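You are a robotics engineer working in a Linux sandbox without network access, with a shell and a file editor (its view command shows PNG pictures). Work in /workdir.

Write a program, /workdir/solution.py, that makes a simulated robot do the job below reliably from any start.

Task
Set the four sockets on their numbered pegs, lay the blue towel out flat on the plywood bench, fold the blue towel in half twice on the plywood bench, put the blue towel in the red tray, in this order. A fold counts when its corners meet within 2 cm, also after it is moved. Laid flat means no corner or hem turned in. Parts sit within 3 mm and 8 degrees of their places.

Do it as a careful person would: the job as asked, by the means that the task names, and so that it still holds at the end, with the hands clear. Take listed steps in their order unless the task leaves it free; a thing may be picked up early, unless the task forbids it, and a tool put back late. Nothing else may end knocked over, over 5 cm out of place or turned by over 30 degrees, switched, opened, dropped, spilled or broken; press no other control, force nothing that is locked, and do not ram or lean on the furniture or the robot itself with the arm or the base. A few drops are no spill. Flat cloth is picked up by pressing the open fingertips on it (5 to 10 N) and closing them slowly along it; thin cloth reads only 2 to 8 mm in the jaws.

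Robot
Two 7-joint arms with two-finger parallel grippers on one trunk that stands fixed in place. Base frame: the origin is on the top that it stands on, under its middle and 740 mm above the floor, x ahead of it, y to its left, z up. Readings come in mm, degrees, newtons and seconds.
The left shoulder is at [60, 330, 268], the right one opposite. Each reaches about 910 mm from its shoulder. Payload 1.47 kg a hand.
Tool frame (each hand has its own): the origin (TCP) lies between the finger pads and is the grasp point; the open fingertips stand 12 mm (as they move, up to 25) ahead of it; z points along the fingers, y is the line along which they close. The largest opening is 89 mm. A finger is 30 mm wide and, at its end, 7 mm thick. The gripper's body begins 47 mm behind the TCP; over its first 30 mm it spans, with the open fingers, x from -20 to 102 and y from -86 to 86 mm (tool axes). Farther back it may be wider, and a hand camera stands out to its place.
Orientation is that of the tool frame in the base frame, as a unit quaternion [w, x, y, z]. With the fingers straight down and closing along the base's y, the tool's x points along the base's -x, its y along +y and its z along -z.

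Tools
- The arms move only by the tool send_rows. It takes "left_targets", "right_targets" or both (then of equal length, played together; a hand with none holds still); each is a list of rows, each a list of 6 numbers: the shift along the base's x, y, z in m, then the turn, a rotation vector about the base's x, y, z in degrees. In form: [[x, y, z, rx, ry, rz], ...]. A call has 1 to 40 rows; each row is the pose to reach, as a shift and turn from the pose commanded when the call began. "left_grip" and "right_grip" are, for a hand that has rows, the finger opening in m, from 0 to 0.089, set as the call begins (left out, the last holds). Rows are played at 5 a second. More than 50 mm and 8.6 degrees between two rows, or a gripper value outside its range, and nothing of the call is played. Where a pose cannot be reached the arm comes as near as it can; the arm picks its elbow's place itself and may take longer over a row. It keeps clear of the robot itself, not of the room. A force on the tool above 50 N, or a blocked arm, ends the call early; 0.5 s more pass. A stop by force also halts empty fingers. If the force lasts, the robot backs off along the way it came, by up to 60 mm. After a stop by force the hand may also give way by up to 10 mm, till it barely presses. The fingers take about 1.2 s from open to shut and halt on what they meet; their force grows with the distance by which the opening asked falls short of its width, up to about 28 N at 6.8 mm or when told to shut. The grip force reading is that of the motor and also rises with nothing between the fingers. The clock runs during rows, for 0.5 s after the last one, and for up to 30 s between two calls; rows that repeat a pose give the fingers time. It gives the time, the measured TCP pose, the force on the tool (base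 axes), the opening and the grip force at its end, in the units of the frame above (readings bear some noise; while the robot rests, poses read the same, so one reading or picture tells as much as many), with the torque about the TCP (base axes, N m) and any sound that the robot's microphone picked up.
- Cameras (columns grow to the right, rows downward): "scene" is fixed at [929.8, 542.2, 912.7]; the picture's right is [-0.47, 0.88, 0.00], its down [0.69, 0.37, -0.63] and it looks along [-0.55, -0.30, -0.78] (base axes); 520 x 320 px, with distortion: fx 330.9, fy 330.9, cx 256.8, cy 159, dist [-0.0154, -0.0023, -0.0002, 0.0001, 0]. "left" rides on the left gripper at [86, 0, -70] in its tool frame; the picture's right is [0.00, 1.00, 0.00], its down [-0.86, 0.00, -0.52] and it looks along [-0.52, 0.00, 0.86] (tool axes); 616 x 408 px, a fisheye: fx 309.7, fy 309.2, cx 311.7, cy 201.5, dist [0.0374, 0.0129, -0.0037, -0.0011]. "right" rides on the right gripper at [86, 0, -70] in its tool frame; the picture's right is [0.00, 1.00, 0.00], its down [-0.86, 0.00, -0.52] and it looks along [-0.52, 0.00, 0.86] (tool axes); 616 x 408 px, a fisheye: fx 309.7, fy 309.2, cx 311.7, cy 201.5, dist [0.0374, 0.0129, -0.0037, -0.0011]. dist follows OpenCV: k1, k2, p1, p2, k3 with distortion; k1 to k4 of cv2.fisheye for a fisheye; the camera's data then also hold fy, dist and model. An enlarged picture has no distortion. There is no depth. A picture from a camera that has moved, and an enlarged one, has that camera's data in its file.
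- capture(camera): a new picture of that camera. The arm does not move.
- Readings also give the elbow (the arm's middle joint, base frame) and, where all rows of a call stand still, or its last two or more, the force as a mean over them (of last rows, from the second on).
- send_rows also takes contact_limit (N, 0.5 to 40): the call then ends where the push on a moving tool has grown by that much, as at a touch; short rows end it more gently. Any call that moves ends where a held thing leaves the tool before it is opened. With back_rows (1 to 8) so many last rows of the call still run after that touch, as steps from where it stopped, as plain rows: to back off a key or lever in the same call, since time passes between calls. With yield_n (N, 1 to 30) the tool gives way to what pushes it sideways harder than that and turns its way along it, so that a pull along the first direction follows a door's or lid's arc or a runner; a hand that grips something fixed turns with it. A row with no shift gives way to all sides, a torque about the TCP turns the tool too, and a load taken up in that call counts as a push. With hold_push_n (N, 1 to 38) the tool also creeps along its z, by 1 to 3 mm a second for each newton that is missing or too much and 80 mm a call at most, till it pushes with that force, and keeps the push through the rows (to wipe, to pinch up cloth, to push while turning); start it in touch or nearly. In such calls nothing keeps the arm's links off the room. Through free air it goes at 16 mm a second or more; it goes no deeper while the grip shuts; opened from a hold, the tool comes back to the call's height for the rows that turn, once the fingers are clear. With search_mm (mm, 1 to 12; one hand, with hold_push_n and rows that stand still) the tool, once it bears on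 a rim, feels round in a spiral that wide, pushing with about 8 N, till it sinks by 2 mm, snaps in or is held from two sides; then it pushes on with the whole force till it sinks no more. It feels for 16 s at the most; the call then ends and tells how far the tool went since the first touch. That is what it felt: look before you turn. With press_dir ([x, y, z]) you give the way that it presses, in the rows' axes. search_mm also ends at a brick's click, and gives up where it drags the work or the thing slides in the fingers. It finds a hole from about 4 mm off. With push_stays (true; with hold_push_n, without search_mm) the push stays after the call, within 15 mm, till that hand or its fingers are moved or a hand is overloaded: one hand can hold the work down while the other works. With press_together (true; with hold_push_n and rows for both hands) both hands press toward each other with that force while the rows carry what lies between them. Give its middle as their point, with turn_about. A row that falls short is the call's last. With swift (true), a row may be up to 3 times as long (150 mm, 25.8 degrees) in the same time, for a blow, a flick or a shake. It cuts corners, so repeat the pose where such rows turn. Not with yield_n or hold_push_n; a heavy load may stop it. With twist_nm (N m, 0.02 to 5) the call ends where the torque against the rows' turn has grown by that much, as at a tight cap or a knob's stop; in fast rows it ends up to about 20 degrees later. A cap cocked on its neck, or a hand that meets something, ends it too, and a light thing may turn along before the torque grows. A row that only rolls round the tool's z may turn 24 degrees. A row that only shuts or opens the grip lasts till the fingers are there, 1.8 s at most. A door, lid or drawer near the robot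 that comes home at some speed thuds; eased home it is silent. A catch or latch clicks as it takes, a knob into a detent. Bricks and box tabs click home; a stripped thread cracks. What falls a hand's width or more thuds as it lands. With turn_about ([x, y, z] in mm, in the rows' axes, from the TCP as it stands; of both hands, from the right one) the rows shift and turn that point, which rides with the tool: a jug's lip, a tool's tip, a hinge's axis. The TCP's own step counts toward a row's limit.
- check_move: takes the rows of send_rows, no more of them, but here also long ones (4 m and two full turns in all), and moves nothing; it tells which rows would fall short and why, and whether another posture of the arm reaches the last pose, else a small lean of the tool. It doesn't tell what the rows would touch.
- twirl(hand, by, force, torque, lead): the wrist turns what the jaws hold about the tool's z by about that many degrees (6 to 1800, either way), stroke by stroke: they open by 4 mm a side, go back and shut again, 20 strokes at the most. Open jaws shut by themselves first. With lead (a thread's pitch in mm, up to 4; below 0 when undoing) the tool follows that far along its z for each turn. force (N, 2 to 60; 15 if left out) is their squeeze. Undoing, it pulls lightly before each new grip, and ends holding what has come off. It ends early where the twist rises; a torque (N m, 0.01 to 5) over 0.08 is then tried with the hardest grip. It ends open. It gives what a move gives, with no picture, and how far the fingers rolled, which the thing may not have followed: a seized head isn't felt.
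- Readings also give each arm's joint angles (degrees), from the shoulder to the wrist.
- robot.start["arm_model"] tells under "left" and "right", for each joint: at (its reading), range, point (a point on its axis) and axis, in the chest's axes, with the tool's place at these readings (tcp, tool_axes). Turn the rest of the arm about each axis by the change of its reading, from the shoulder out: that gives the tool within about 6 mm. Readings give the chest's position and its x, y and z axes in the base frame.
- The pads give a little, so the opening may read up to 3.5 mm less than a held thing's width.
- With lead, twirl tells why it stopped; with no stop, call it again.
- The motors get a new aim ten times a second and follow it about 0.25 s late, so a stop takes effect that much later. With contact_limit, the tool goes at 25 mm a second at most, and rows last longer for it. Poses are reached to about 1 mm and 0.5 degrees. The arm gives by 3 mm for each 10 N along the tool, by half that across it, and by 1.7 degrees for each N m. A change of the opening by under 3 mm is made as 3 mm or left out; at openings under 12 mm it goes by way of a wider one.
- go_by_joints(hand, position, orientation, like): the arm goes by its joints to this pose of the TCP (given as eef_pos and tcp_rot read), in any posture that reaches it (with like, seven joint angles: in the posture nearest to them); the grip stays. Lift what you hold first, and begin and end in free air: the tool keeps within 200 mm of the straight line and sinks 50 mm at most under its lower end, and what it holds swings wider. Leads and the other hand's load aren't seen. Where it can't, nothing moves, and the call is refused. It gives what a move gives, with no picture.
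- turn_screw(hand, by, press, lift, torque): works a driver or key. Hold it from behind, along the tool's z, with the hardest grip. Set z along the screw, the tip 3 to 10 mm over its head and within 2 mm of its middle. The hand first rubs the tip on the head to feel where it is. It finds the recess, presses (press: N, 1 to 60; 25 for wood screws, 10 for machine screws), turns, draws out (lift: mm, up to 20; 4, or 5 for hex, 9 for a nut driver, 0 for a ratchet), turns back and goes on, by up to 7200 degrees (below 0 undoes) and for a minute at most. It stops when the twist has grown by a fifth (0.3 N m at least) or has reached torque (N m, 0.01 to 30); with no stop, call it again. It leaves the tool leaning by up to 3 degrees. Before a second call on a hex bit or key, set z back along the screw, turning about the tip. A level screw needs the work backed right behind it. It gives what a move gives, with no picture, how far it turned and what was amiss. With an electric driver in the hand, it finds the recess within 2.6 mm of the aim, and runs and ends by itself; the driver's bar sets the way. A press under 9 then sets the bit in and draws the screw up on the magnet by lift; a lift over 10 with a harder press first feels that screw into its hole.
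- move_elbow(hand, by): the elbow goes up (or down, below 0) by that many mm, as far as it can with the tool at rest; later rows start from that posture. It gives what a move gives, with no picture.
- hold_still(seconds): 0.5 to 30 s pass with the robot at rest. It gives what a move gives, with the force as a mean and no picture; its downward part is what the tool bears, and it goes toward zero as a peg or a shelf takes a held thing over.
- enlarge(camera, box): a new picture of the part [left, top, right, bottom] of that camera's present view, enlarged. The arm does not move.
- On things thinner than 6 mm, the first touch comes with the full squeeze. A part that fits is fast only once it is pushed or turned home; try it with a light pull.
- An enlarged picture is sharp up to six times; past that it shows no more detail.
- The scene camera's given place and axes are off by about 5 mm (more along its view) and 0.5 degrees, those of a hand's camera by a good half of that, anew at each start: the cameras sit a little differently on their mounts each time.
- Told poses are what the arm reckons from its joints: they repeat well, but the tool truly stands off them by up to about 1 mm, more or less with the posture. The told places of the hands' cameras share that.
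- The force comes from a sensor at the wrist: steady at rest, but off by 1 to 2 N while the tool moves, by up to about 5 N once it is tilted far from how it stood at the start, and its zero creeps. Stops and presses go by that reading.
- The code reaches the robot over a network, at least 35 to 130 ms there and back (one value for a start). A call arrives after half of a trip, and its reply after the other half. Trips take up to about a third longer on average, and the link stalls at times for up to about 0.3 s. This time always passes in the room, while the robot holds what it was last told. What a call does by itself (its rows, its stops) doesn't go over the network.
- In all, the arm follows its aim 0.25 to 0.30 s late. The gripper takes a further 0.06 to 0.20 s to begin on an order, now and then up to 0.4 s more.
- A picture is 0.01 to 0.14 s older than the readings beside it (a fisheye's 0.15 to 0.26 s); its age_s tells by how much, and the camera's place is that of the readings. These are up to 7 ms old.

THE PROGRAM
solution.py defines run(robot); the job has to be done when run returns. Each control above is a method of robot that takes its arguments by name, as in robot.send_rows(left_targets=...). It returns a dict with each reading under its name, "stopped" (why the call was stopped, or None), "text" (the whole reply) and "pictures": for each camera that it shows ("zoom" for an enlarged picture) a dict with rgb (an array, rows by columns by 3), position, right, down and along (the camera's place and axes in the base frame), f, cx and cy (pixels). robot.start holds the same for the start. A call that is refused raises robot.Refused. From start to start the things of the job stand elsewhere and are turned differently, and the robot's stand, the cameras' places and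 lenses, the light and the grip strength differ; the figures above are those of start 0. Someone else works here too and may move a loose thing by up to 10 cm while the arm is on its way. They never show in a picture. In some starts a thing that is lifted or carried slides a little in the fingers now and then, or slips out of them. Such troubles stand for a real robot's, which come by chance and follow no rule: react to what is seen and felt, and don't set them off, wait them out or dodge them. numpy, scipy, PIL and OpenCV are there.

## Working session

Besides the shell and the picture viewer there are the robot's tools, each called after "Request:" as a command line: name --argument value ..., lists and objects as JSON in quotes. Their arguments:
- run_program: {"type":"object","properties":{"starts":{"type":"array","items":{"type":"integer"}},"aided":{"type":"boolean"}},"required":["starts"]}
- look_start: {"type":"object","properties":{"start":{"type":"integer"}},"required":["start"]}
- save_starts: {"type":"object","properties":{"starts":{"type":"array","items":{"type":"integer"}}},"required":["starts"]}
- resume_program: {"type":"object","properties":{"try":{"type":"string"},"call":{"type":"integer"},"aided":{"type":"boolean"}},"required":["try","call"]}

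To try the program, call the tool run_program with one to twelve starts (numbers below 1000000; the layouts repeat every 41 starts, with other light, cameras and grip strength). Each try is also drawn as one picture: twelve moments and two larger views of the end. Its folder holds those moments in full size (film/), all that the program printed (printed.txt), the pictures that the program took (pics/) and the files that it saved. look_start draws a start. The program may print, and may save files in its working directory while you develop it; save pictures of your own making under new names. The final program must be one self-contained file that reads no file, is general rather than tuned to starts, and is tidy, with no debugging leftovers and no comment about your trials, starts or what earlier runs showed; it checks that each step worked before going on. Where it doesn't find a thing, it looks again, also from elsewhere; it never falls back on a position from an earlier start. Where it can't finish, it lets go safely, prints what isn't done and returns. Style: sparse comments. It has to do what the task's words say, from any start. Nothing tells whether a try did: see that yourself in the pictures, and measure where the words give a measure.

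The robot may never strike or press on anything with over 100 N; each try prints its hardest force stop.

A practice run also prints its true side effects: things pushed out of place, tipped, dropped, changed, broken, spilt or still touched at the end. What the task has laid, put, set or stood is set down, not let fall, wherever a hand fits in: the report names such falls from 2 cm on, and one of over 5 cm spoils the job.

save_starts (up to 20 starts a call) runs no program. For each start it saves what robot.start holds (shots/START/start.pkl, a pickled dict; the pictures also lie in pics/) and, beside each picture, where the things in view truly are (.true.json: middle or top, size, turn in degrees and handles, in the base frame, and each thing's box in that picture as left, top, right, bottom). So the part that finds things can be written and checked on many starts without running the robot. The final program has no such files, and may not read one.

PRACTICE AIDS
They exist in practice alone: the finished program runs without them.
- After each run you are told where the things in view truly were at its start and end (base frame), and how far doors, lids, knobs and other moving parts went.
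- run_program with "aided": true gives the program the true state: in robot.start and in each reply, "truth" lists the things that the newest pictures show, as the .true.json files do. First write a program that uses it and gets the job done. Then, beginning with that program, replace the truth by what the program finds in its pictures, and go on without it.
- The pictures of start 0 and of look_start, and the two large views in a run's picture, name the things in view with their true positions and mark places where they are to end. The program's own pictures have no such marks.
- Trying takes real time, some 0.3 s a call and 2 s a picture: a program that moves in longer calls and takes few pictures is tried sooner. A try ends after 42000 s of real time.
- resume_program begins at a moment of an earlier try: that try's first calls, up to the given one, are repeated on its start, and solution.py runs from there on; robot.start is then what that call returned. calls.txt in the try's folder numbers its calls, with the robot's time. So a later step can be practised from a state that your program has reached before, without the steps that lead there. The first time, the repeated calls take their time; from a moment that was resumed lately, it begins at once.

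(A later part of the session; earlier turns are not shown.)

```bash
cd /workdir && cat src/base.py src/arms.py
```

```text
import contextlib
import copy
import itertools
import math

import cv2
import numpy as np
from scipy import ndimage, optimize, spatial
from scipy.spatial.transform import Rotation

HANDS = ("left", "right")
OPEN = 89.0
UPPER_ARM, FOREARM = 298.0, 351.0
UP = np.array([0.0, 0.0, 1.0])


class Trouble(Exception):
    pass


def other(hand):
    return "right" if hand == "left" else "left"


def wrap(angle, period=360.0):
    return (angle + period / 2) % period - period / 2


def unit(v):
    v = np.asarray(v, float)
    return v / max(np.linalg.norm(v), 1e-9)


def heading(v):
    return math.degrees(math.atan2(v[1], v[0]))


def toward(angle):
    return np.array([math.cos(math.radians(angle)), math.sin(math.radians(angle))])


def at(xy, z):
    return np.array([xy[0], xy[1], z], float)


def dist(a, b):
    return float(np.linalg.norm(np.asarray(a, float) - np.asarray(b, float)))


def across(v):
    return np.array([-v[1], v[0]])


def cheapest(options, most=None):
    """Those whose cost, which comes first in each, is finite, in its order."""
    return sorted((option for option in options if option[0] < math.inf), key=lambda option: option[0])[:most]


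def pose(xy, z, yaw, lean=(0.0, 0.0)):
    """Position, heading of the camera side, and the level direction (degrees long) in which the fingers swing."""
    return np.array([xy[0], xy[1], z, yaw, lean[0], lean[1]], float)


def swing(lean):
    return Rotation.from_rotvec([lean[1], -lean[0], 0.0], degrees=True)


def tool_rot(p):
    return swing(p[4:]) * Rotation.from_euler("ZX", [p[3], 180.0], degrees=True)


def pose_of(pos, rot, near_yaw):
    fingers = rot.apply(UP)
    lean = unit(fingers[:2]) * math.degrees(math.acos(np.clip(-fingers[2], -1, 1)))
    yaw = heading((swing(lean).inv() * rot).apply([1, 0, 0]))
    return pose(pos, pos[2], near_yaw + wrap(yaw - near_yaw), lean)


def pitched(xy, z, yaw, pitch):
    return pose(xy, z, yaw, pitch * toward(yaw))


def raised(p, by):
    return p + [0, 0, by, 0, 0, 0]


class Picture:
    def __init__(self, data):
        self.data = data
        self.rgb = np.ascontiguousarray(data["rgb"]).astype(np.uint8)
        self.pos = np.array(data["position"], float)
        self.axes = np.array([data["right"], data["down"], data["along"]], float)
        self.f = np.array([data["f"], data.get("fy", data["f"])], float)
        self.c = np.array([data["cx"], data["cy"]], float)
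        self.model = data.get("model")
        self.k = np.array(data.get("dist", np.zeros(5)), float)
        self.h, self.w = self.rgb.shape[:2]

    def project(self, points):
        q = (np.asarray(points, float) - self.pos) @ self.axes.T
        k = self.k
        if self.model == "fisheye":
            r = np.maximum(np.hypot(q[..., 0], q[..., 1]), 1e-9)
            t = np.arctan2(r, q[..., 2])
            t2 = t * t
            bent = t * (1 + t2 * (k[0] + t2 * (k[1] + t2 * (k[2] + t2 * k[3]))))
            uv = q[..., :2] * (np.where(t < 1.4, bent, 9.0) / r)[..., None]
        else:
            uv = q[..., :2] / np.maximum(q[..., 2:], 1e-3)
            r2 = np.minimum((uv ** 2).sum(-1, keepdims=True), 2.0)
            uv = uv * (1 + r2 * (k[0] + r2 * k[1]))
        return uv * self.f + self.c

    def rays(self, pixels):
        uv = (np.asarray(pixels, float) - self.c) / self.f
        bent = np.maximum(np.linalg.norm(uv, axis=-1, keepdims=True), 1e-9)
        k, t = self.k, bent
        for _ in range(8):
            t2 = t * t
            if self.model == "fisheye":
                t = bent / (1 + t2 * (k[0] + t2 * (k[1] + t2 * (k[2] + t2 * k[3]))))
            else:
                t = bent / (1 + t2 * (k[0] + t2 * k[1]))
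        if self.model != "fisheye":
            t = np.arctan(t)
        return np.concatenate([uv / bent * np.sin(t), np.cos(t)], -1) @ self.axes

    def on_plane(self, pixels, z):
        d = self.rays(pixels)
        return self.pos + d * ((z - self.pos[2]) / np.minimum(d[..., 2:], -1e-3))

    def shows(self, points, margin=0):
        uv = self.project(points)
        return ((uv >= margin) & (uv <= np.array([self.w, self.h]) - 1 - margin)).all(-1)

    def sample(self, points, image):
        uv = self.project(points).astype(np.float32)
        return cv2.remap(image, uv[..., 0], uv[..., 1], cv2.INTER_LINEAR)

    def placed(self, pos, axes):
        twin = copy.copy(self)
        twin.pos, twin.axes = pos, axes
        return twin

    def nudged(self, error):
        """Corrected by a shift along the camera's own axes and a roll."""
        turn = Rotation.from_rotvec(error[3] * self.axes[2], degrees=True)
        return self.placed(self.pos + error[:3] @ self.axes, turn.apply(self.axes))


class Grid:
    """A raster on the bench: columns along x, rows along y."""

    def __init__(self, centre, half, step):
        self.step = step
        self.shape = tuple(int(2 * h / step) + 1 for h in np.broadcast_to(half, 2)[::-1])
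        self.origin = np.asarray(centre[:2], float) - (np.array(self.shape[::-1]) - 1) * step / 2

    def points(self, z=0.0):
        v, u = np.indices(self.shape)
        return np.dstack([self.origin[0] + u * self.step, self.origin[1] + v * self.step, np.full(self.shape, z)])

    def xy(self, cells):
        return self.origin + np.asarray(cells, float) * self.step

    def cells(self, xy):
        return (np.asarray(xy, float)[..., :2] - self.origin) / self.step

    def lookup(self, raster, xy):
        cells = np.clip(np.rint(self.cells(xy)).astype(int), 0, np.array(self.shape[::-1]) - 1)
        return raster[cells[..., 1], cells[..., 0]]
def fingertip(opening):
    return 25 - 13 * (opening / OPEN) ** 2.6


def hand_points(opening):
    """The hand's outside, in tool axes."""
    steps = ((0, 0), (7, 0), (7, 9), (13, 19), (13, 32), (23, 42), (38, 58))
    fingers = [(x, side * (opening / 2 + out), fingertip(opening) - back)
               for x in np.linspace(-15, 15, 5) for out, back in steps for side in (1, -1)]
    blocks = (((-20, 20), (-45, -15, 15, 45), (-47,)), ((-38, 38), (-45, -15, 15, 45), (-70, -100, -150, -210)),
              ((-72,), (-25, 0, 25), (-85, -105, -125)), ((55, 75, 102), (-18, 0, 18), (-52, -85)))
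    return np.array(fingers + [p for block in blocks for p in itertools.product(*block)], float)


def hand_gap(a, b):
    if dist(a[:3], b[:3]) > 480:
        return math.inf
    return spatial.distance.cdist(*(p[:3] + tool_rot(p).apply(hand_points(40)) for p in (a, b))).min()


def turn_rate(a, b):
    """By how much the tool would turn from a to b at its highest rate on the way."""
    rots = [tool_rot(p) for p in np.linspace(a, b, 13)]
    return 12 * math.degrees(max((r * s.inv()).magnitude() for r, s in zip(rots, rots[1:])))


class Arms:
    """Both arms in absolute terms. Yaw is not wrapped, so that it follows the last joint."""

    def __init__(self, robot):
        self.robot = robot
        self.now = {}
        self.aim = {}
        self.moving = False
        self.note(robot.start)
        model = robot.start["arm_model"]
        self.shoulder = {h: np.array(model[h]["point"][0]) + robot.start["chest position"] for h in HANDS}
        for hand in HANDS:
            sign = -np.sign(model[hand]["axis"][0][2])
            self.aim[hand] = pose(self.pos(hand), 0, self.azimuth(hand, self.pos(hand)) + sign * self.joints(hand)[6])
            self.settle(hand)

    def note(self, reply):
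        self.now.update({k: v for k, v in reply.items() if k != "pictures"})
        return reply

    def pos(self, hand):
        return np.array(self.now[hand + "_eef_pos"], float)

    def rot(self, hand):
        w, x, y, z = self.now[hand + "_tcp_rot"]
        return Rotation.from_quat([x, y, z, w])

    def force(self, hand):
        return np.array(self.now[hand + "_wrist_force"], float)

    def width(self, hand):
        return float(self.now[hand + "_grip_width"])

    def joints(self, hand):
        return np.array(self.now[hand + "_joint angles"], float)

    def outward(self, hand, xy):
        return unit(np.asarray(xy[:2]) - self.shoulder[hand][:2])

    def azimuth(self, hand, xy):
        return heading(self.outward(hand, xy))

    def radius(self, hand, xy):
        return dist(xy[:2], self.shoulder[hand][:2])

    def wrist(self, hand, p):
        """Where the wrist comes to stand, from the shoulder."""
        return p[:3] + swing(p[4:]).apply(at(-76 * self.outward(hand, p), 247)) - self.shoulder[hand]

    def stretch(self, hand, p):
        wrist = self.wrist(hand, p)
        if wrist[2] < 0 and math.hypot(*wrist[:2]) < 300:
            wrist[2] = 0
        return float(np.linalg.norm(wrist))

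    def twist(self, hand, p):
        """About how far the last joint stands from its middle, with the elbow up."""
        wrist, plain = self.wrist(hand, p), p[3] - self.azimuth(hand, p)
        span = np.linalg.norm(wrist)
        dip = math.acos(min(1, (span ** 2 + FOREARM ** 2 - UPPER_ARM ** 2) / (2 * FOREARM * span))) - math.asin(wrist[2] / span)
        forearm = at(math.cos(dip) * unit(wrist[:2]), -math.sin(dip))
        return abs(plain + wrap(heading(tool_rot(p).apply(forearm, inverse=True)) - plain))

    def strain(self, hand, p):
        """How awkward a pose is for the arm."""
        twist, stretch = self.twist(hand, p), self.stretch(hand, p)
        apart = min(self.radius(other(hand), p[:3] + swing(p[4:]).apply(UP * back)) for back in (80, 247))
        if twist > 205 or not 130 < stretch < 665 or apart < 228 or abs(heading(self.wrist(hand, p))) > 135:
            return math.inf
        excess = ((twist - 150) / 8, (190 - stretch) / 25, (stretch - 570) / 40, (280 - apart) / 30)
        return (twist / 100) ** 2 + sum(max(0, e) ** 2 for e in excess) + math.hypot(*p[4:]) / 30

    def reaching(self, hand, xy, z, yaw=None):
        """Fingers as nearly down as the arm's length allows."""
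        yaw = self.aim[hand][3] if yaw is None else yaw
        out = self.outward(hand, xy)
        sense = 1 if self.stretch(hand, pose(xy, z, yaw)) > 400 else -1
        for lean in range(0, 64, 3):
            p = pose(xy, z, yaw, sense * lean * out)
            if 190 < self.stretch(hand, p) < 620:
                break
        return p

    def settle(self, hand):
        """Take the measured pose as the commanded one."""
        self.aim[hand] = pose_of(self.pos(hand), self.rot(hand), self.aim[hand][3])

    def easy_yaw(self, hand, xy, yaw, period=360.0):
        """The equivalent of yaw that keeps the last joint nearest its middle."""
        middle = self.azimuth(hand, xy)
        return middle + wrap(yaw - middle, period)

    def here(self, hand, xy=None, z=None, yaw=None, lean=None):
        now = self.aim[hand]
        return pose(now if xy is None else xy, now[2] if z is None else z,
                    now[3] if yaw is None else yaw, now[4:] if lean is None else lean)

    def rows(self, hand, poses):
        """Past half a turn the rotation vector grows on instead of flipping."""
        start, turn, rows = self.aim[hand], np.zeros(3), []
        for p in poses:
            short = (tool_rot(p) * tool_rot(start).inv()).as_rotvec(degrees=True)
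            turn = min(short, short - 360 * unit(short), key=lambda v: dist(v, turn))
            rows.append(np.r_[(p[:3] - start[:3]) / 1000, turn].tolist())
        return rows

    def send(self, tracks, grips=None, **options):
        """One call; tracks maps a hand to its poses, row by row. Tells whether it was cut short."""
        for hand, poses in tracks.items():
            options[hand + "_targets"] = self.rows(hand, poses)
        for hand, opening in (grips or {}).items():
            options[hand + "_grip"] = float(np.clip(opening, 0, OPEN)) / 1000
        try:
            reply = self.note(self.robot.send_rows(**options))
        except self.robot.Refused as refusal:
            raise Trouble("a move was refused") from refusal
        self.moving = True
        halt = reply["stopped"] or next((key for key in reply if "out of reach" in key), None)
        for hand, poses in tracks.items():
            self.aim[hand] = np.array(poses[-1], float)
            if halt or "hold_push_n" in options:
                self.settle(hand)
        return halt

    def tracks(self, ways, speed):
        """Rows through the way points of each hand, leg by leg in step."""
        here = {h: self.aim[h] for h in ways}
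        tracks = {h: [] for h in ways}
        for leg in range(len(next(iter(ways.values())))):
            count = 0
            for h in ways:
                step = ways[h][leg] - here[h]
                sinking = step[2] < 0 and ways[h][leg][2] < 130
                count = max(count, math.ceil(np.linalg.norm(step[:3]) / min(speed / 5, 48) - 0.01),
                            math.ceil(-step[2] / 18 - 0.01) * sinking,
                            math.ceil(turn_rate(here[h], ways[h][leg]) / 8.3 - 0.01))
            for h in ways:
                tracks[h] += list(np.linspace(here[h], ways[h][leg], count + 1)[1:])
                here[h] = ways[h][leg]
        return {h: t or [ways[h][-1]] for h, t in tracks.items()}

    def way(self, hand, goal, z, start=None):
        """Up to height z, round the arm's own foot, and down."""
        start = self.aim[hand] if start is None else start
        a, b = raised(start, max(0, z - start[2])), raised(goal, max(0, z - goal[2]))
        points, first, last = [a], self.azimuth(hand, a), self.azimuth(hand, b)
        nearest = min(self.radius(hand, p) for p in np.linspace(a, b, 11))
        if nearest < 220 and abs(last - first) > 30:
            for share in np.linspace(0, 1, 2 + int(abs(last - first) / 30))[1:-1]:
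                radius = max(230, (1 - share) * self.radius(hand, a) + share * self.radius(hand, b))
                xy = self.shoulder[hand][:2] + radius * toward(first + share * (last - first))
                points.append(np.r_[xy, (a + share * (b - a))[2:]])
        return points + [b, goal]

    def withdraw(self, hand, z):
        """Up to height z; where that is barred, back along the fingers or away from the robot."""
        for _ in range(4):
            p = self.aim[hand]
            if p[2] > z - 3 or not self.attempt({hand: [self.here(hand, z=z)]}):
                return
            p = self.aim[hand]
            for way in (swing(p[4:]).apply(UP), at(unit(p[:2]), 1), at(self.outward(hand, p), 1),
                        at(self.outward(other(hand), p), 0.3)):
                steps = [p + np.r_[d * way, 0, 0, 0] for d in (10, 20, 30)]
                if self.possible({hand: steps}) and not self.attempt({hand: steps[-1:]}):
                    break

    def astray(self, hand):
        """Whether the upper arm has rolled so far that rows may soon lead nowhere."""
        return abs(self.joints(hand)[2]) > 65

    def unwind(self, hand, goal, like):
        self.withdraw(hand, 220)
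        x, y, z, w = tool_rot(goal).as_quat()
        try:
            self.note(self.robot.go_by_joints(hand=hand, position=goal[:3].tolist(), orientation=[w, x, y, z], like=like))
        except self.robot.Refused:
            return
        self.aim[hand], self.moving = goal, True
        self.settle(hand)

    def clashes(self, tracks):
        """Whether these rows bring one hand against the other."""
        least = min(12, hand_gap(*self.aim.values()) - 2)
        return any(hand_gap(*row) < least for row in zip(*(tracks.get(h, itertools.repeat(self.aim[h])) for h in HANDS)))

    def possible(self, ways):
        if self.clashes(self.tracks(ways, 240)):
            return False
        here = {h: self.aim[h] for h in ways}
        tracks = {h: [] for h in ways}
        for leg in zip(*ways.values()):
            if all(np.allclose(p, here[h]) for h, p in zip(ways, leg)):
                continue
            count = 1 + int(max(np.abs(p - here[h])[3:].sum() for h, p in zip(ways, leg)) / 60)
            for h, p in zip(ways, leg):
                tracks[h] += list(np.linspace(here[h], p, count + 1)[1:])
                here[h] = p
        if not any(tracks.values()):
            return True
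        picks = np.unique(np.linspace(0, max(map(len, tracks.values())) - 1, 40).round().astype(int))
        try:
            reply = self.robot.check_move(**{h + "_targets": self.rows(h, np.array(t)[picks]) for h, t in tracks.items()})
        except self.robot.Refused:
            return False
        return not any("fall short" in key for key in reply)

    def attempt(self, ways, speed=240.0, grips=None, **options):
        tracks = self.tracks(ways, speed)
        if self.clashes(tracks):
            return "the hands would touch"
        while True:
            total = len(next(iter(tracks.values())))
            count = 1
            while count < min(40, total) and all(
                    np.abs(t[count][3:] - self.aim[h][3:]).sum() < 170 for h, t in tracks.items()):
                count += 1
            halt = self.send({h: t[:count] for h, t in tracks.items()}, grips, **options)
            if halt or count == total:
                return halt
            tracks, grips = {h: t[count:] for h, t in tracks.items()}, None

    def follow(self, ways, **options):
        halt = self.attempt(ways, **options)
        if halt:
            raise Trouble("a move was cut short: " + halt)

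    def move(self, hand, *way, grip=None, **options):
        self.follow({hand: list(way)}, grips=None if grip is None else {hand: grip}, **options)

    def grip(self, hands, opening, rows=1, **options):
        hands = [hands] if isinstance(hands, str) else hands
        self.send({h: [self.aim[h]] * rows for h in hands}, {h: opening for h in hands}, **options)

    def wait(self, seconds):
        self.note(self.robot.hold_still(seconds=seconds))
        self.moving = False
```

```bash
cd /workdir && cat src/cloth.py src/bench.py src/eyes.py
```

```text
LONG, SHORT = 450.0, 292.0
TRAY = np.array([310.0, 240.0])


class Tip:
    """A corner of an outline, from the stretch of outline round it."""

    def __init__(self, line, index):
        self.xy = line[index]
        self.ways = [line.take(index + sense * np.arange(240), 0, mode="wrap") for sense in (1, -1)]
        arms = [way[4:31] for way in self.ways]
        self.sides = [unit(arm[-8:].mean(0) - arm[:8].mean(0)) for arm in arms]
        self.inward = unit(self.sides[0] + self.sides[1])
        self.angle = (heading(self.sides[1]) - heading(self.sides[0])) % 360
        self.flaw = abs(self.angle - 90) / 4 + max(
            np.abs((arm - self.xy) @ across(side)).max() for arm, side in zip(arms, self.sides))


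class Hem:
    """One side of a square corner, as far as it is seen to run straight."""

    def __init__(self, tip, side):
        self.tip, self.way = tip, tip.ways[side]
        k = 25
        while k < 228 and unit(self.way[k + 10] - self.way[k]) @ unit(self.way[k] - tip.xy) > 0.87:
            k += 1
        self.along, self.free = unit(self.way[k] - tip.xy), dist(self.way[k + 3], tip.xy)
        self.inside = across(self.along) * (1 - 2 * side)

    def place(self, along, inside):
        return self.tip.xy + along * self.along + inside * self.inside

    def shadow(self, picture):
        """How plainly a dark line runs on where the hem leaves the outline, as it does over a lower layer."""
        along, inside = np.meshgrid(self.free + np.arange(6, 90, 1.5), np.arange(-13, 14), indexing="ij")
        points = np.dstack([self.place(along[..., None], inside[..., None]), np.full(along.shape, 3)])
        light = ndimage.gaussian_filter(np.log(picture.sample(points, picture.light.sum(2)) + 1), (3, 1.3))
        cloth = ndimage.minimum_filter(picture.sample(points, clothy(picture).astype(np.uint8)), 5)
        dip = np.clip((light[:, :-14] + light[:, 14:]) / 2 - light[:, 7:-7], -0.06, 0.06)
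        return (dip * cloth[:, :-14] * cloth[:, 14:]).mean(0).max()

    def spot(self, along):
        """Just inside the hem, this far from the corner."""
        return self.way[np.argmin(abs((self.way[:int(self.free / 2) + 8] - self.tip.xy) @ self.along - along))] + 16 * self.inside


class Sheet:
    """The towel's outline as seen from above, counter-clockwise in steps of 2 mm."""

    def __init__(self, bench, pictures, near, z=2.0, half=480, step=2.0):
        grid = Grid(near, half, step)
        points = grid.points(z)
        blue, best = np.zeros(grid.shape, np.float32), np.zeros(grid.shape)
        for picture in pictures:
            cloth = clothy(picture)
            clear = (cloth | woody(picture) | dyed(picture, 0)).astype(np.uint8)
            clear = cv2.morphologyEx(clear, cv2.MORPH_CLOSE, np.ones((7, 7)))
            clear[:235 if picture.model == "fisheye" else None] = 1
            weight = (picture.sample(points, clear.astype(np.float32)) > 0.99) / np.linalg.norm(points - picture.pos, axis=2)
            blue = np.where(weight > best, picture.sample(points, cloth.astype(np.float32)), blue)
            best = np.maximum(best, weight)
        mask = (blue > 0.5) & ~bench.lookup(bench.wall, points)
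        mask = cv2.morphologyEx(mask.astype(np.uint8), cv2.MORPH_CLOSE, np.ones((3, 3)))
        contours = cv2.findContours(mask, cv2.RETR_EXTERNAL, cv2.CHAIN_APPROX_NONE)[0]
        contours = [c for c in contours if cv2.contourArea(c) * step ** 2 > 1200 and bench.lookup(bench.top, grid.xy(c)).any()]
        if not contours:
            raise Trouble("the towel is not in sight")
        contour = max(contours, key=cv2.contourArea)[::-1, 0]
        self.grid, self.unseen = grid, ndimage.binary_dilation(best == 0, np.ones((5, 5)), border_value=1)
        self.hidden = grid.xy(contour[self.unseen[contour[:, 1], contour[:, 0]]])
        line = ndimage.gaussian_filter1d(grid.xy(contour), 1.0, axis=0, mode="wrap")
        line = np.r_[line, line[:1]]
        run = np.r_[0, np.cumsum(np.linalg.norm(np.diff(line, axis=0), axis=1))]
        self.line = np.column_stack([np.interp(np.arange(0, run[-1], 2), run, v) for v in line.T])
        self.polygon = self.line.astype(np.float32)
        self.area = cv2.contourArea(self.polygon)
        box = cv2.boxPoints(cv2.minAreaRect(self.polygon)).astype(float)
        self.box = box if dist(box[0], box[1]) > dist(box[1], box[2]) else np.roll(box, 1, 0)
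        self.middle, self.axis = box.mean(0), unit(self.box[1] - self.box[0])

        a, b = (np.roll(self.line, k, 0) - self.line for k in (-14, 14))
        angles = (np.arctan2(b[:, 1], b[:, 0]) - np.arctan2(a[:, 1], a[:, 0])) % (2 * math.pi)
        sharp = (angles == ndimage.minimum_filter1d(angles, 21, mode="wrap")) & (angles < 2.45)
        self.tips = [Tip(self.line, i) for i in np.flatnonzero(sharp)]

    def depth(self, xy):
        """How far inside the outline a point lies."""
        return cv2.pointPolygonTest(self.polygon, (float(xy[0]), float(xy[1])), True)

    def nearest(self, xy):
        return self.line[np.argmin(np.linalg.norm(self.line - xy, axis=1))]

    def tip_near(self, xy, within):
        tip = min(self.tips, key=lambda t: dist(t.xy, xy), default=None)
        if tip is None or dist(tip.xy, xy) > within:
            raise Trouble("the towel does not lie as expected")
        return tip

    def slide(self, seen, *places):
        """By how much the outline round these places lies elsewhere in a later view."""
        near = (spatial.distance.cdist(self.line, places).min(1) < 70) & ~seen.grid.lookup(seen.unseen, self.line)
        if near.sum() < 10:
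            raise Trouble("the towel does not lie as expected")
        points, tree = self.line[near], spatial.cKDTree(seen.line)
        shift = np.zeros(2)
        for _ in range(40):
            gaps, nearest = tree.query(points + shift)
            shift += np.average(seen.line[nearest] - points - shift, 0, 1 / (8 + gaps))
        if np.median(gaps) > 4 or np.linalg.norm(shift) > 30:
            raise Trouble("the towel does not lie as expected")
        return shift

    def hems(self, flaw, free):
        """Those that run from sound, plainly seen corners."""
        tips = [tip for tip in self.tips if tip.flaw < flaw and all(dist(tip.xy, xy) > 10 for xy in self.hidden)]
        return [hem for hem in (Hem(tip, side) for tip in tips for side in (0, 1)) if hem.free > free]

    def covered(self, hem, picture):
        """Whether another hem crosses over this one."""
        return any(dist(h.place(h.free, 0), hem.place(hem.free, 0)) < 30 and h.shadow(picture) > max(0.012, hem.shadow(picture))
                   for h in self.hems(25, 25))

    def corners(self):
        """The points of the outline that reach farthest into the corners of its box."""
        ways = [unit(unit(c - self.box[i - 1]) + unit(c - self.box[i - 3])) for i, c in enumerate(self.box)]
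        return np.array([self.line[np.argmax(self.line @ way)] for way in ways])

    def frame(self, length, width):
        """The corners of the rectangle of this size that fits best, minding stray corners little."""
        seen, weights = self.corners() @ [1, 1j], np.ones(4)
        ideal = (np.array([-1, 1, 1, -1]) * length + 1j * np.array([-1, -1, 1, 1]) * width) / 2
        for _ in range(20):
            shape = ideal - np.average(ideal, weights=weights)
            turn = (weights * seen * shape.conj()).sum()
            fit = np.average(seen, weights=weights) + shape * turn / abs(turn)
            weights = 1 / (abs(fit - seen) + 4)
        return np.column_stack([fit.real, fit.imag])

    def misfit(self, length, width):
        """By how much the outline departs from a rectangle of this size."""
        frame = self.frame(length, width)
        local = (self.line - frame.mean(0)) @ np.array([unit(frame[1] - frame[0]), unit(frame[3] - frame[0])]).T
        rim = (abs(local) - [length / 2, width / 2]).max(1)
        return float(max(np.linalg.norm(frame - self.corners(), axis=1).max(), abs(rim).max()))

    def faults(self):
        """For each corner of the open towel, how far it is from lying flat: up to 1 passes."""
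        corners = self.corners()
        short = [LONG - 8, SHORT - 6] * 2 - np.linalg.norm(np.roll(corners, -1, 0) - corners, axis=1)
        rim = np.abs([cv2.pointPolygonTest(np.float32(corners), xy.tolist(), True) for xy in self.line])
        gaps = spatial.distance.cdist(corners, self.line)
        flaws = np.array([Tip(self.line, i).flaw for i in gaps.argmin(1)])
        dents = [rim[gaps.argmin(0) == k].max(initial=0) for k in range(4)]
        return np.max([np.maximum(short, np.roll(short, 1)), dents, 1.2 * flaws], 0) / 13 + flaws / 100


class Sight:
    """The line of sight to a hanging corner, and the slopes of its two edges."""

    def __init__(self, picture, mask, tip):
        self.eye, self.ray = picture.pos, unit(tip - picture.pos)
        self.right = at(unit(across(self.ray)), 0)
        self.up = np.cross(self.ray, self.right)
        angles = np.radians(np.arange(-80, 81, 2))
        ring = tip + 22 * (np.outer(np.sin(angles), self.right) + np.outer(np.cos(angles), self.up))
        covered = angles[picture.sample(ring[None], mask)[0] > 0]
        self.slopes = covered[[0, -1]] if len(covered) else np.zeros(2)

    def short(self, tip):
        """Seen edge on, a corner ends too soon."""
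        return (self.eye - tip) @ self.up

    def misfit(self, tip):
        short = self.short(tip)
        return [(self.eye - tip) @ self.right / (2 + max(0, short) / 3), short / (9 if short > 0 else 1.5)]


def low_points(picture, near):
    """The lowest points of the towel that hangs near this place, seen from a little below."""
    blue = cv2.GaussianBlur(picture.tint @ np.float32([-1, 1]), (0, 0), 1)
    dark = -np.log((cv2.GaussianBlur(picture.light[..., 0], (0, 0), 0.7) + 3) / 100)
    likely = (blue + 0.4 * dark > 0.65) & (blue > 0.6)
    likely[240:, abs(np.arange(picture.w) - picture.c[0]) > 95] = False
    core = ndimage.binary_opening(likely & (blue > 0.8), np.ones((3, 3)))
    mask = ndimage.binary_dilation(core, iterations=60, mask=likely).astype(np.uint8)
    upright = Grid((0, picture.pos[2] + 135), (180, 130), 1).points()
    points = at(near, 0) + upright[..., :1] * at(across(unit(picture.pos[:2] - near)), 0) + upright[..., 1:2] * UP
    labels = ndimage.label(picture.sample(points, mask))[0]
    body = labels == 1 + np.argmax(np.bincount(labels.ravel(), minlength=2)[1:])
    if body.sum() < 500 or body[0].any():
        return []
    bottom = np.where(body.any(0), body.argmax(0), 999)
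    lows, count = ndimage.label((bottom == ndimage.minimum_filter1d(bottom, 31)) & (bottom < bottom.min() + 35))
    columns = [int(np.median(np.flatnonzero(lows == k + 1))) for k in range(count)]
    return [Sight(picture, mask, points[bottom[u], u]) for u in sorted(columns, key=lambda u: bottom[u])[:3]]


class Tail:
    """The square corner that best explains some sights: its tip, a point just inside it and the heading of its plane."""

    def __init__(self, views, near):
        def fit(sights):
            def misfit(tip):
                return np.r_[np.ravel([s.misfit(tip) for s in sights]), (tip[:2] - near[:2]) / 80]

            return optimize.least_squares(misfit, near, loss="soft_l1"), sights

        found, sights = min(map(fit, itertools.product(*views)), key=lambda f: f[0].cost + f[0].x[2] / 15)
        self.tip, self.doubt = found.x, found.cost
        tilts = range(-40, 41, 8)
        guesses = np.array(list(itertools.product(range(0, 180, 5), tilts, tilts, (29, 37, 45))))
        turns, half = Rotation.from_euler("ZXY", guesses[:, :3], degrees=True), np.radians(guesses[:, 3])
        hems = np.array([turns.apply(np.c_[side * np.sin(half), 0 * half, np.cos(half)]) for side in (1, -1)])
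        cost = (((guesses[:, 1:] - [0, 0, 45]) / [15, 15, 8]) ** 2).sum(1)
        for s in sights:
            slopes = np.sort(np.arctan2(hems @ s.right, hems @ s.up), axis=0).T
            errors = slopes - (s.slopes if s.short(self.tip) < 6 else slopes.mean(1, keepdims=True))
            cost += 3 * np.log1p((errors / 0.2) ** 2).sum(1)
        best = np.argmin(cost)
        self.plane, self.hold = guesses[best, 0], self.tip + 19 * unit(hems[:, best].sum(0))
        self.guess, self.cost = guesses[best], cost[best]


class Tray:
    """The rectangle that best parts red from plywood."""

    def __init__(self, pictures, near):
        grid = Grid(near, 360, 3)
        red = sum(p.sample(grid.points(24), dyed(p, 0).astype(np.float32) - woody(p)) for p in pictures)
        offsets = Grid((0, 0), 225, 3).points()[..., :2]
        best = -math.inf
        for yaw in range(0, 180, 2):
            self.middle, self.yaw = np.zeros(2), yaw
            gap = self.gap(offsets)
            score = cv2.filter2D(red, -1, -np.sign(gap) * np.where(abs(gap) < 20, 1, 0.2 * (gap < 0)))
            if score.max() > best:
                best, found = score.max(), (grid.xy(np.unravel_index(score.argmax(), score.shape)[::-1]), yaw)
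        self.middle, self.yaw = found
        self.sure = best > 1500

    def gap(self, xy):
        """How far outside the rim these points lie."""
        e = toward(self.yaw)
        return (abs((xy - self.middle) @ np.array([e, across(e)]).T) - TRAY / 2).max(-1)
WALL_TOP, RIM_TOP = 100.0, 30.0


class Bench:
    """What is known to stand on the bench, as seen from above."""

    def __init__(self):
        self.grid = Grid((350, 0), (750, 1000), 5)
        self.lookup = self.grid.lookup
        self.rail, self.sockets = None, {}

    def votes(self, pictures, kind, z):
        """In how many pictures each cell at height z is of that kind."""
        points, total = self.grid.points(z), 0
        for picture in pictures:
            steep = np.linalg.norm(points[..., :2] - picture.pos[:2], axis=2) < 1.9 * (picture.pos[2] - z)
            total = total + steep * picture.sample(points, kind(picture).astype(np.float32))
        return total

    def draw(self, pictures):
        wood = self.votes(pictures, woody, 0) > 0.6
        self.wood = ndimage.binary_opening(wood, np.ones((3, 3)))
        labels = ndimage.label(self.wood)[0]
        self.wood = (np.bincount(labels.ravel()) > 400)[labels] & self.wood
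        box = cv2.boxPoints(cv2.minAreaRect(cv2.findNonZero(self.wood.astype(np.uint8))))
        self.top = cv2.fillConvexPoly(np.zeros(wood.shape, np.uint8), box.round().astype(np.int32), 1) > 0
        self.corners = self.grid.xy(box)
        self.wall = self.backboard(pictures)
        self.cloth = self.largest((self.votes(pictures, clothy, 10) > 0.6) & ~wood)
        self.tray = self.largest((self.votes(pictures, lambda p: dyed(p, 0), 15) > 0.6) & ~wood)
        self.relief = ndimage.grey_dilation(np.maximum(WALL_TOP * self.wall, RIM_TOP * self.tray), 3)

    def backboard(self, pictures):
        """All that lies beyond the side on which blue paint stands."""
        def blue(side):
            line = np.linspace(at(side[0], 50), at(side[1], 50), 60)[None]
            seen = np.concatenate([p.sample(line, p.tint)[p.shows(line)] @ [-1, 1] > 0.7 for p in pictures])
            return (seen.sum() + 1) / (len(seen) + 2)

        a, b = max(zip(self.corners, np.roll(self.corners, -1, 0)), key=blue)
        return (self.grid.points()[..., :2] - a) @ unit(a + b - 2 * self.corners.mean(0)) > -10

    def largest(self, mask):
        """The largest broad patch that lies within the plywood's outline."""
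        labels = ndimage.label(ndimage.binary_opening(mask & self.top, np.ones((5, 5))))[0]
        return ndimage.binary_fill_holes(labels == 1 + np.argmax(np.bincount(labels.ravel(), minlength=2)[1:]))

    def height(self, xy, without=None, margin=2.0, cloth=55.0):
        top = np.maximum(self.lookup(self.relief, xy), RAIL_TOP * (self.rail.gap(xy) < margin))
        top = np.maximum(top, cloth * self.lookup(self.cloth, xy))
        discs = [(self.rail.peg(k), 7, PEG_TOP) for k in range(4)] + [(np.zeros(2), 50, 125)]
        for k, socket in self.sockets.items():
            if k != without:
                z = socket.middle[2] + (LENGTH / 2 if abs(socket.axis[2]) > 0.85 else socket.radius)
                discs += [(socket.middle[:2] + d * socket.axis[:2], socket.radius + 0.5, z) for d in (-14, 0, 14)]
        centres, radii, heights = (np.array(v) for v in zip(*discs))
        inside = ((xy[..., None, :] - centres) ** 2).sum(-1) < (radii + margin) ** 2
        return np.maximum(top, (inside * heights).max(-1))

    def candidates(self, pictures, k):
        """Where the k-th socket may be, likeliest first."""
        spots = []
        ring = 38 * np.array([toward(a) for a in range(0, 360, 20)])
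        for picture in pictures:
            for xy, area, _ in marks(picture, k, 10):
                if (dist(xy, self.rail.tag(k)) > 16 and self.lookup(self.wood, xy + ring).mean() > 0.25
                        and not self.lookup(self.tray | self.wall, xy)):
                    weight = min(area, 150) * (0.1 if self.lookup(self.cloth, xy) else 1)
                    spots.append((xy - 0.6 * RADII[k] * unit(picture.pos[:2] - xy), weight))
        found = []
        while spots:
            support = [sum(w for b, w in spots if dist(a, b) < 20) for a, _ in spots]
            middle = spots[int(np.argmax(support))][0]
            near = [spot for spot in spots if dist(spot[0], middle) < 20]
            found.append(np.average([xy for xy, _ in near], 0, [w for _, w in near]))
            spots = [spot for spot in spots if dist(spot[0], middle) > 35]
        return found

    def clearing(self, k, near):
        """Open places on the bench, roomy and close ones first."""
        cells = self.grid.points()[::6, ::6, :2].reshape(-1, 2)
        filled = ndimage.binary_closing(self.wood, np.ones((11, 11)))
        room = self.lookup(ndimage.distance_transform_edt(filled) * self.grid.step, cells)
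        room = np.minimum(room, self.rail.gap(cells))
        for j, socket in self.sockets.items():
            if j != k:
                room = np.minimum(room, np.linalg.norm(cells - socket.middle[:2], axis=1) - 20)
        worth = 5 * np.minimum(room, 80) - np.linalg.norm(cells - near, axis=1) - 5 * np.maximum(130 - cells[:, 0], 0)
        places = []
        for i in np.argsort(-worth):
            if room[i] > 45 and len(places) < 6 and all(dist(cells[i], p) > 70 for p in places):
                places.append(cells[i])
        return places
CAMERA_AT = np.array([86.3, 0.0, -69.1])
CAMERA_AXES = np.array([[0.0, 1.0, 0.0], [-0.8559, 0.0, -0.5172], [-0.5172, 0.0, 0.8559]])
# Outline of an open finger as the hand's camera sees it: from, to, inward (tool axes).
FINGER_EDGES = (((-11.2, 44.4, 11.3), (9.7, 44.4, 11.3), (0, 0, -1)),
                ((-14.2, 44.4, 8.3), (-14.2, 44.4, -18.7), (1, 0, 0)),
                ((16.4, 47.5, 9.8), (16.4, 49.5, 9.8), (0, 0, -1)),
                ((16.4, 50.9, 7.8), (16.4, 50.9, -0.2), (0, -1, 0)))


def tint(rgb):
    """Red and blue against green, on a log scale, so that shade drops out."""
    logs = np.log(np.asarray(rgb, np.float32) + 6)
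    return logs[..., ::2] - logs[..., 1:2]


def wood_colour(pictures):
    """The commonest yellowish colour of the top that the robot stands on."""
    spots = Grid((150, 0), (130, 260), 6).points()
    pixels = np.concatenate([p.sample(spots, cv2.blur(p.rgb, (3, 3)))[p.shows(spots)] for p in pictures])
    pixels = pixels[(pixels.max(1) > 50) & (tint(pixels)[:, 1] < -0.2)]
    tints = tint(pixels)
    middle = np.median(tints, 0)
    for radius in (0.15, 0.1, 0.08):
        near = np.linalg.norm(tints - middle, axis=1) < radius
        middle = np.median(tints[near], 0)
    return np.median(pixels[near], 0)


def mount_error(pictures):
    """How the camera sits on its mount, from the outline of the open fingers."""
    view = pictures[0].placed(CAMERA_AT, CAMERA_AXES)
    image = -60 * np.log(np.mean([p.rgb.max(2) for p in pictures], 0).astype(np.float32) + 10)
    points, along, inward = [], [], []
    for mirror, (a, b, into) in itertools.product(np.array([[1.0, 1, 1], [1, -1, 1]]), FINGER_EDGES):
        points += list(np.linspace(a, b, 7) * mirror)
        along += [unit(np.subtract(b, a)) * mirror] * 7
        inward += [into * mirror] * 7
    points, along, inward = map(np.array, (points, along, inward))
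    error = np.zeros(4)
    for span in (8, 6, 3, 1.5, 1):
        found, normal, step = edge_hits(view.nudged(error), image, points, along, inward, span)

        def misfit(e):
            return ((view.nudged(e).project(points) - found) * normal).sum(1) * (step > 2)

        error = optimize.least_squares(misfit, error, loss="cauchy", f_scale=max(span / 3, 0.4)).x
    return error


class Eyes:
    """Pictures from the hands, with the mount corrected and the colours taken relative to the plywood."""

    def __init__(self, arms):
        self.arms = arms
        self.error, self.wood, self.lens = {}, {}, {}

    def take(self, hand, box=None):
        if self.arms.moving:
            self.arms.wait(0.5)
        robot = self.arms.robot
        reply = robot.capture(camera=hand) if box is None else robot.enlarge(camera=hand, box=box)
        return Picture(self.arms.note(reply)["pictures"][hand if box is None else "zoom"])

    def learn(self, hand, pictures):
        self.error[hand] = mount_error(pictures)
        self.wood[hand] = wood_colour(pictures)
        self.lens[hand] = pictures[0]

    def develop(self, hand, picture):
        picture = picture.nudged(self.error[hand])
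        smooth = cv2.GaussianBlur(picture.rgb.astype(np.float32), (0, 0), 0.7)
        picture.light = picture.rgb * (100 / self.wood[hand]).astype(np.float32)
        picture.tint = tint(smooth) - tint(self.wood[hand])
        return picture

    def look(self, hand):
        return self.develop(hand, self.take(hand))

    def zoom(self, hand, point, half):
        rot = self.arms.rot(hand)
        view = self.lens[hand].placed(self.arms.pos(hand) + rot.apply(CAMERA_AT), rot.apply(CAMERA_AXES))
        reach = min(max(52, half * view.f[0] / dist(point, view.pos)), 200)
        u, v = np.clip(view.nudged(self.error[hand]).project(point), reach, [view.w - reach, view.h - reach])
        return self.develop(hand, self.take(hand, [int(k) for k in (u - reach, v - reach, u + reach, v + reach)]))
```

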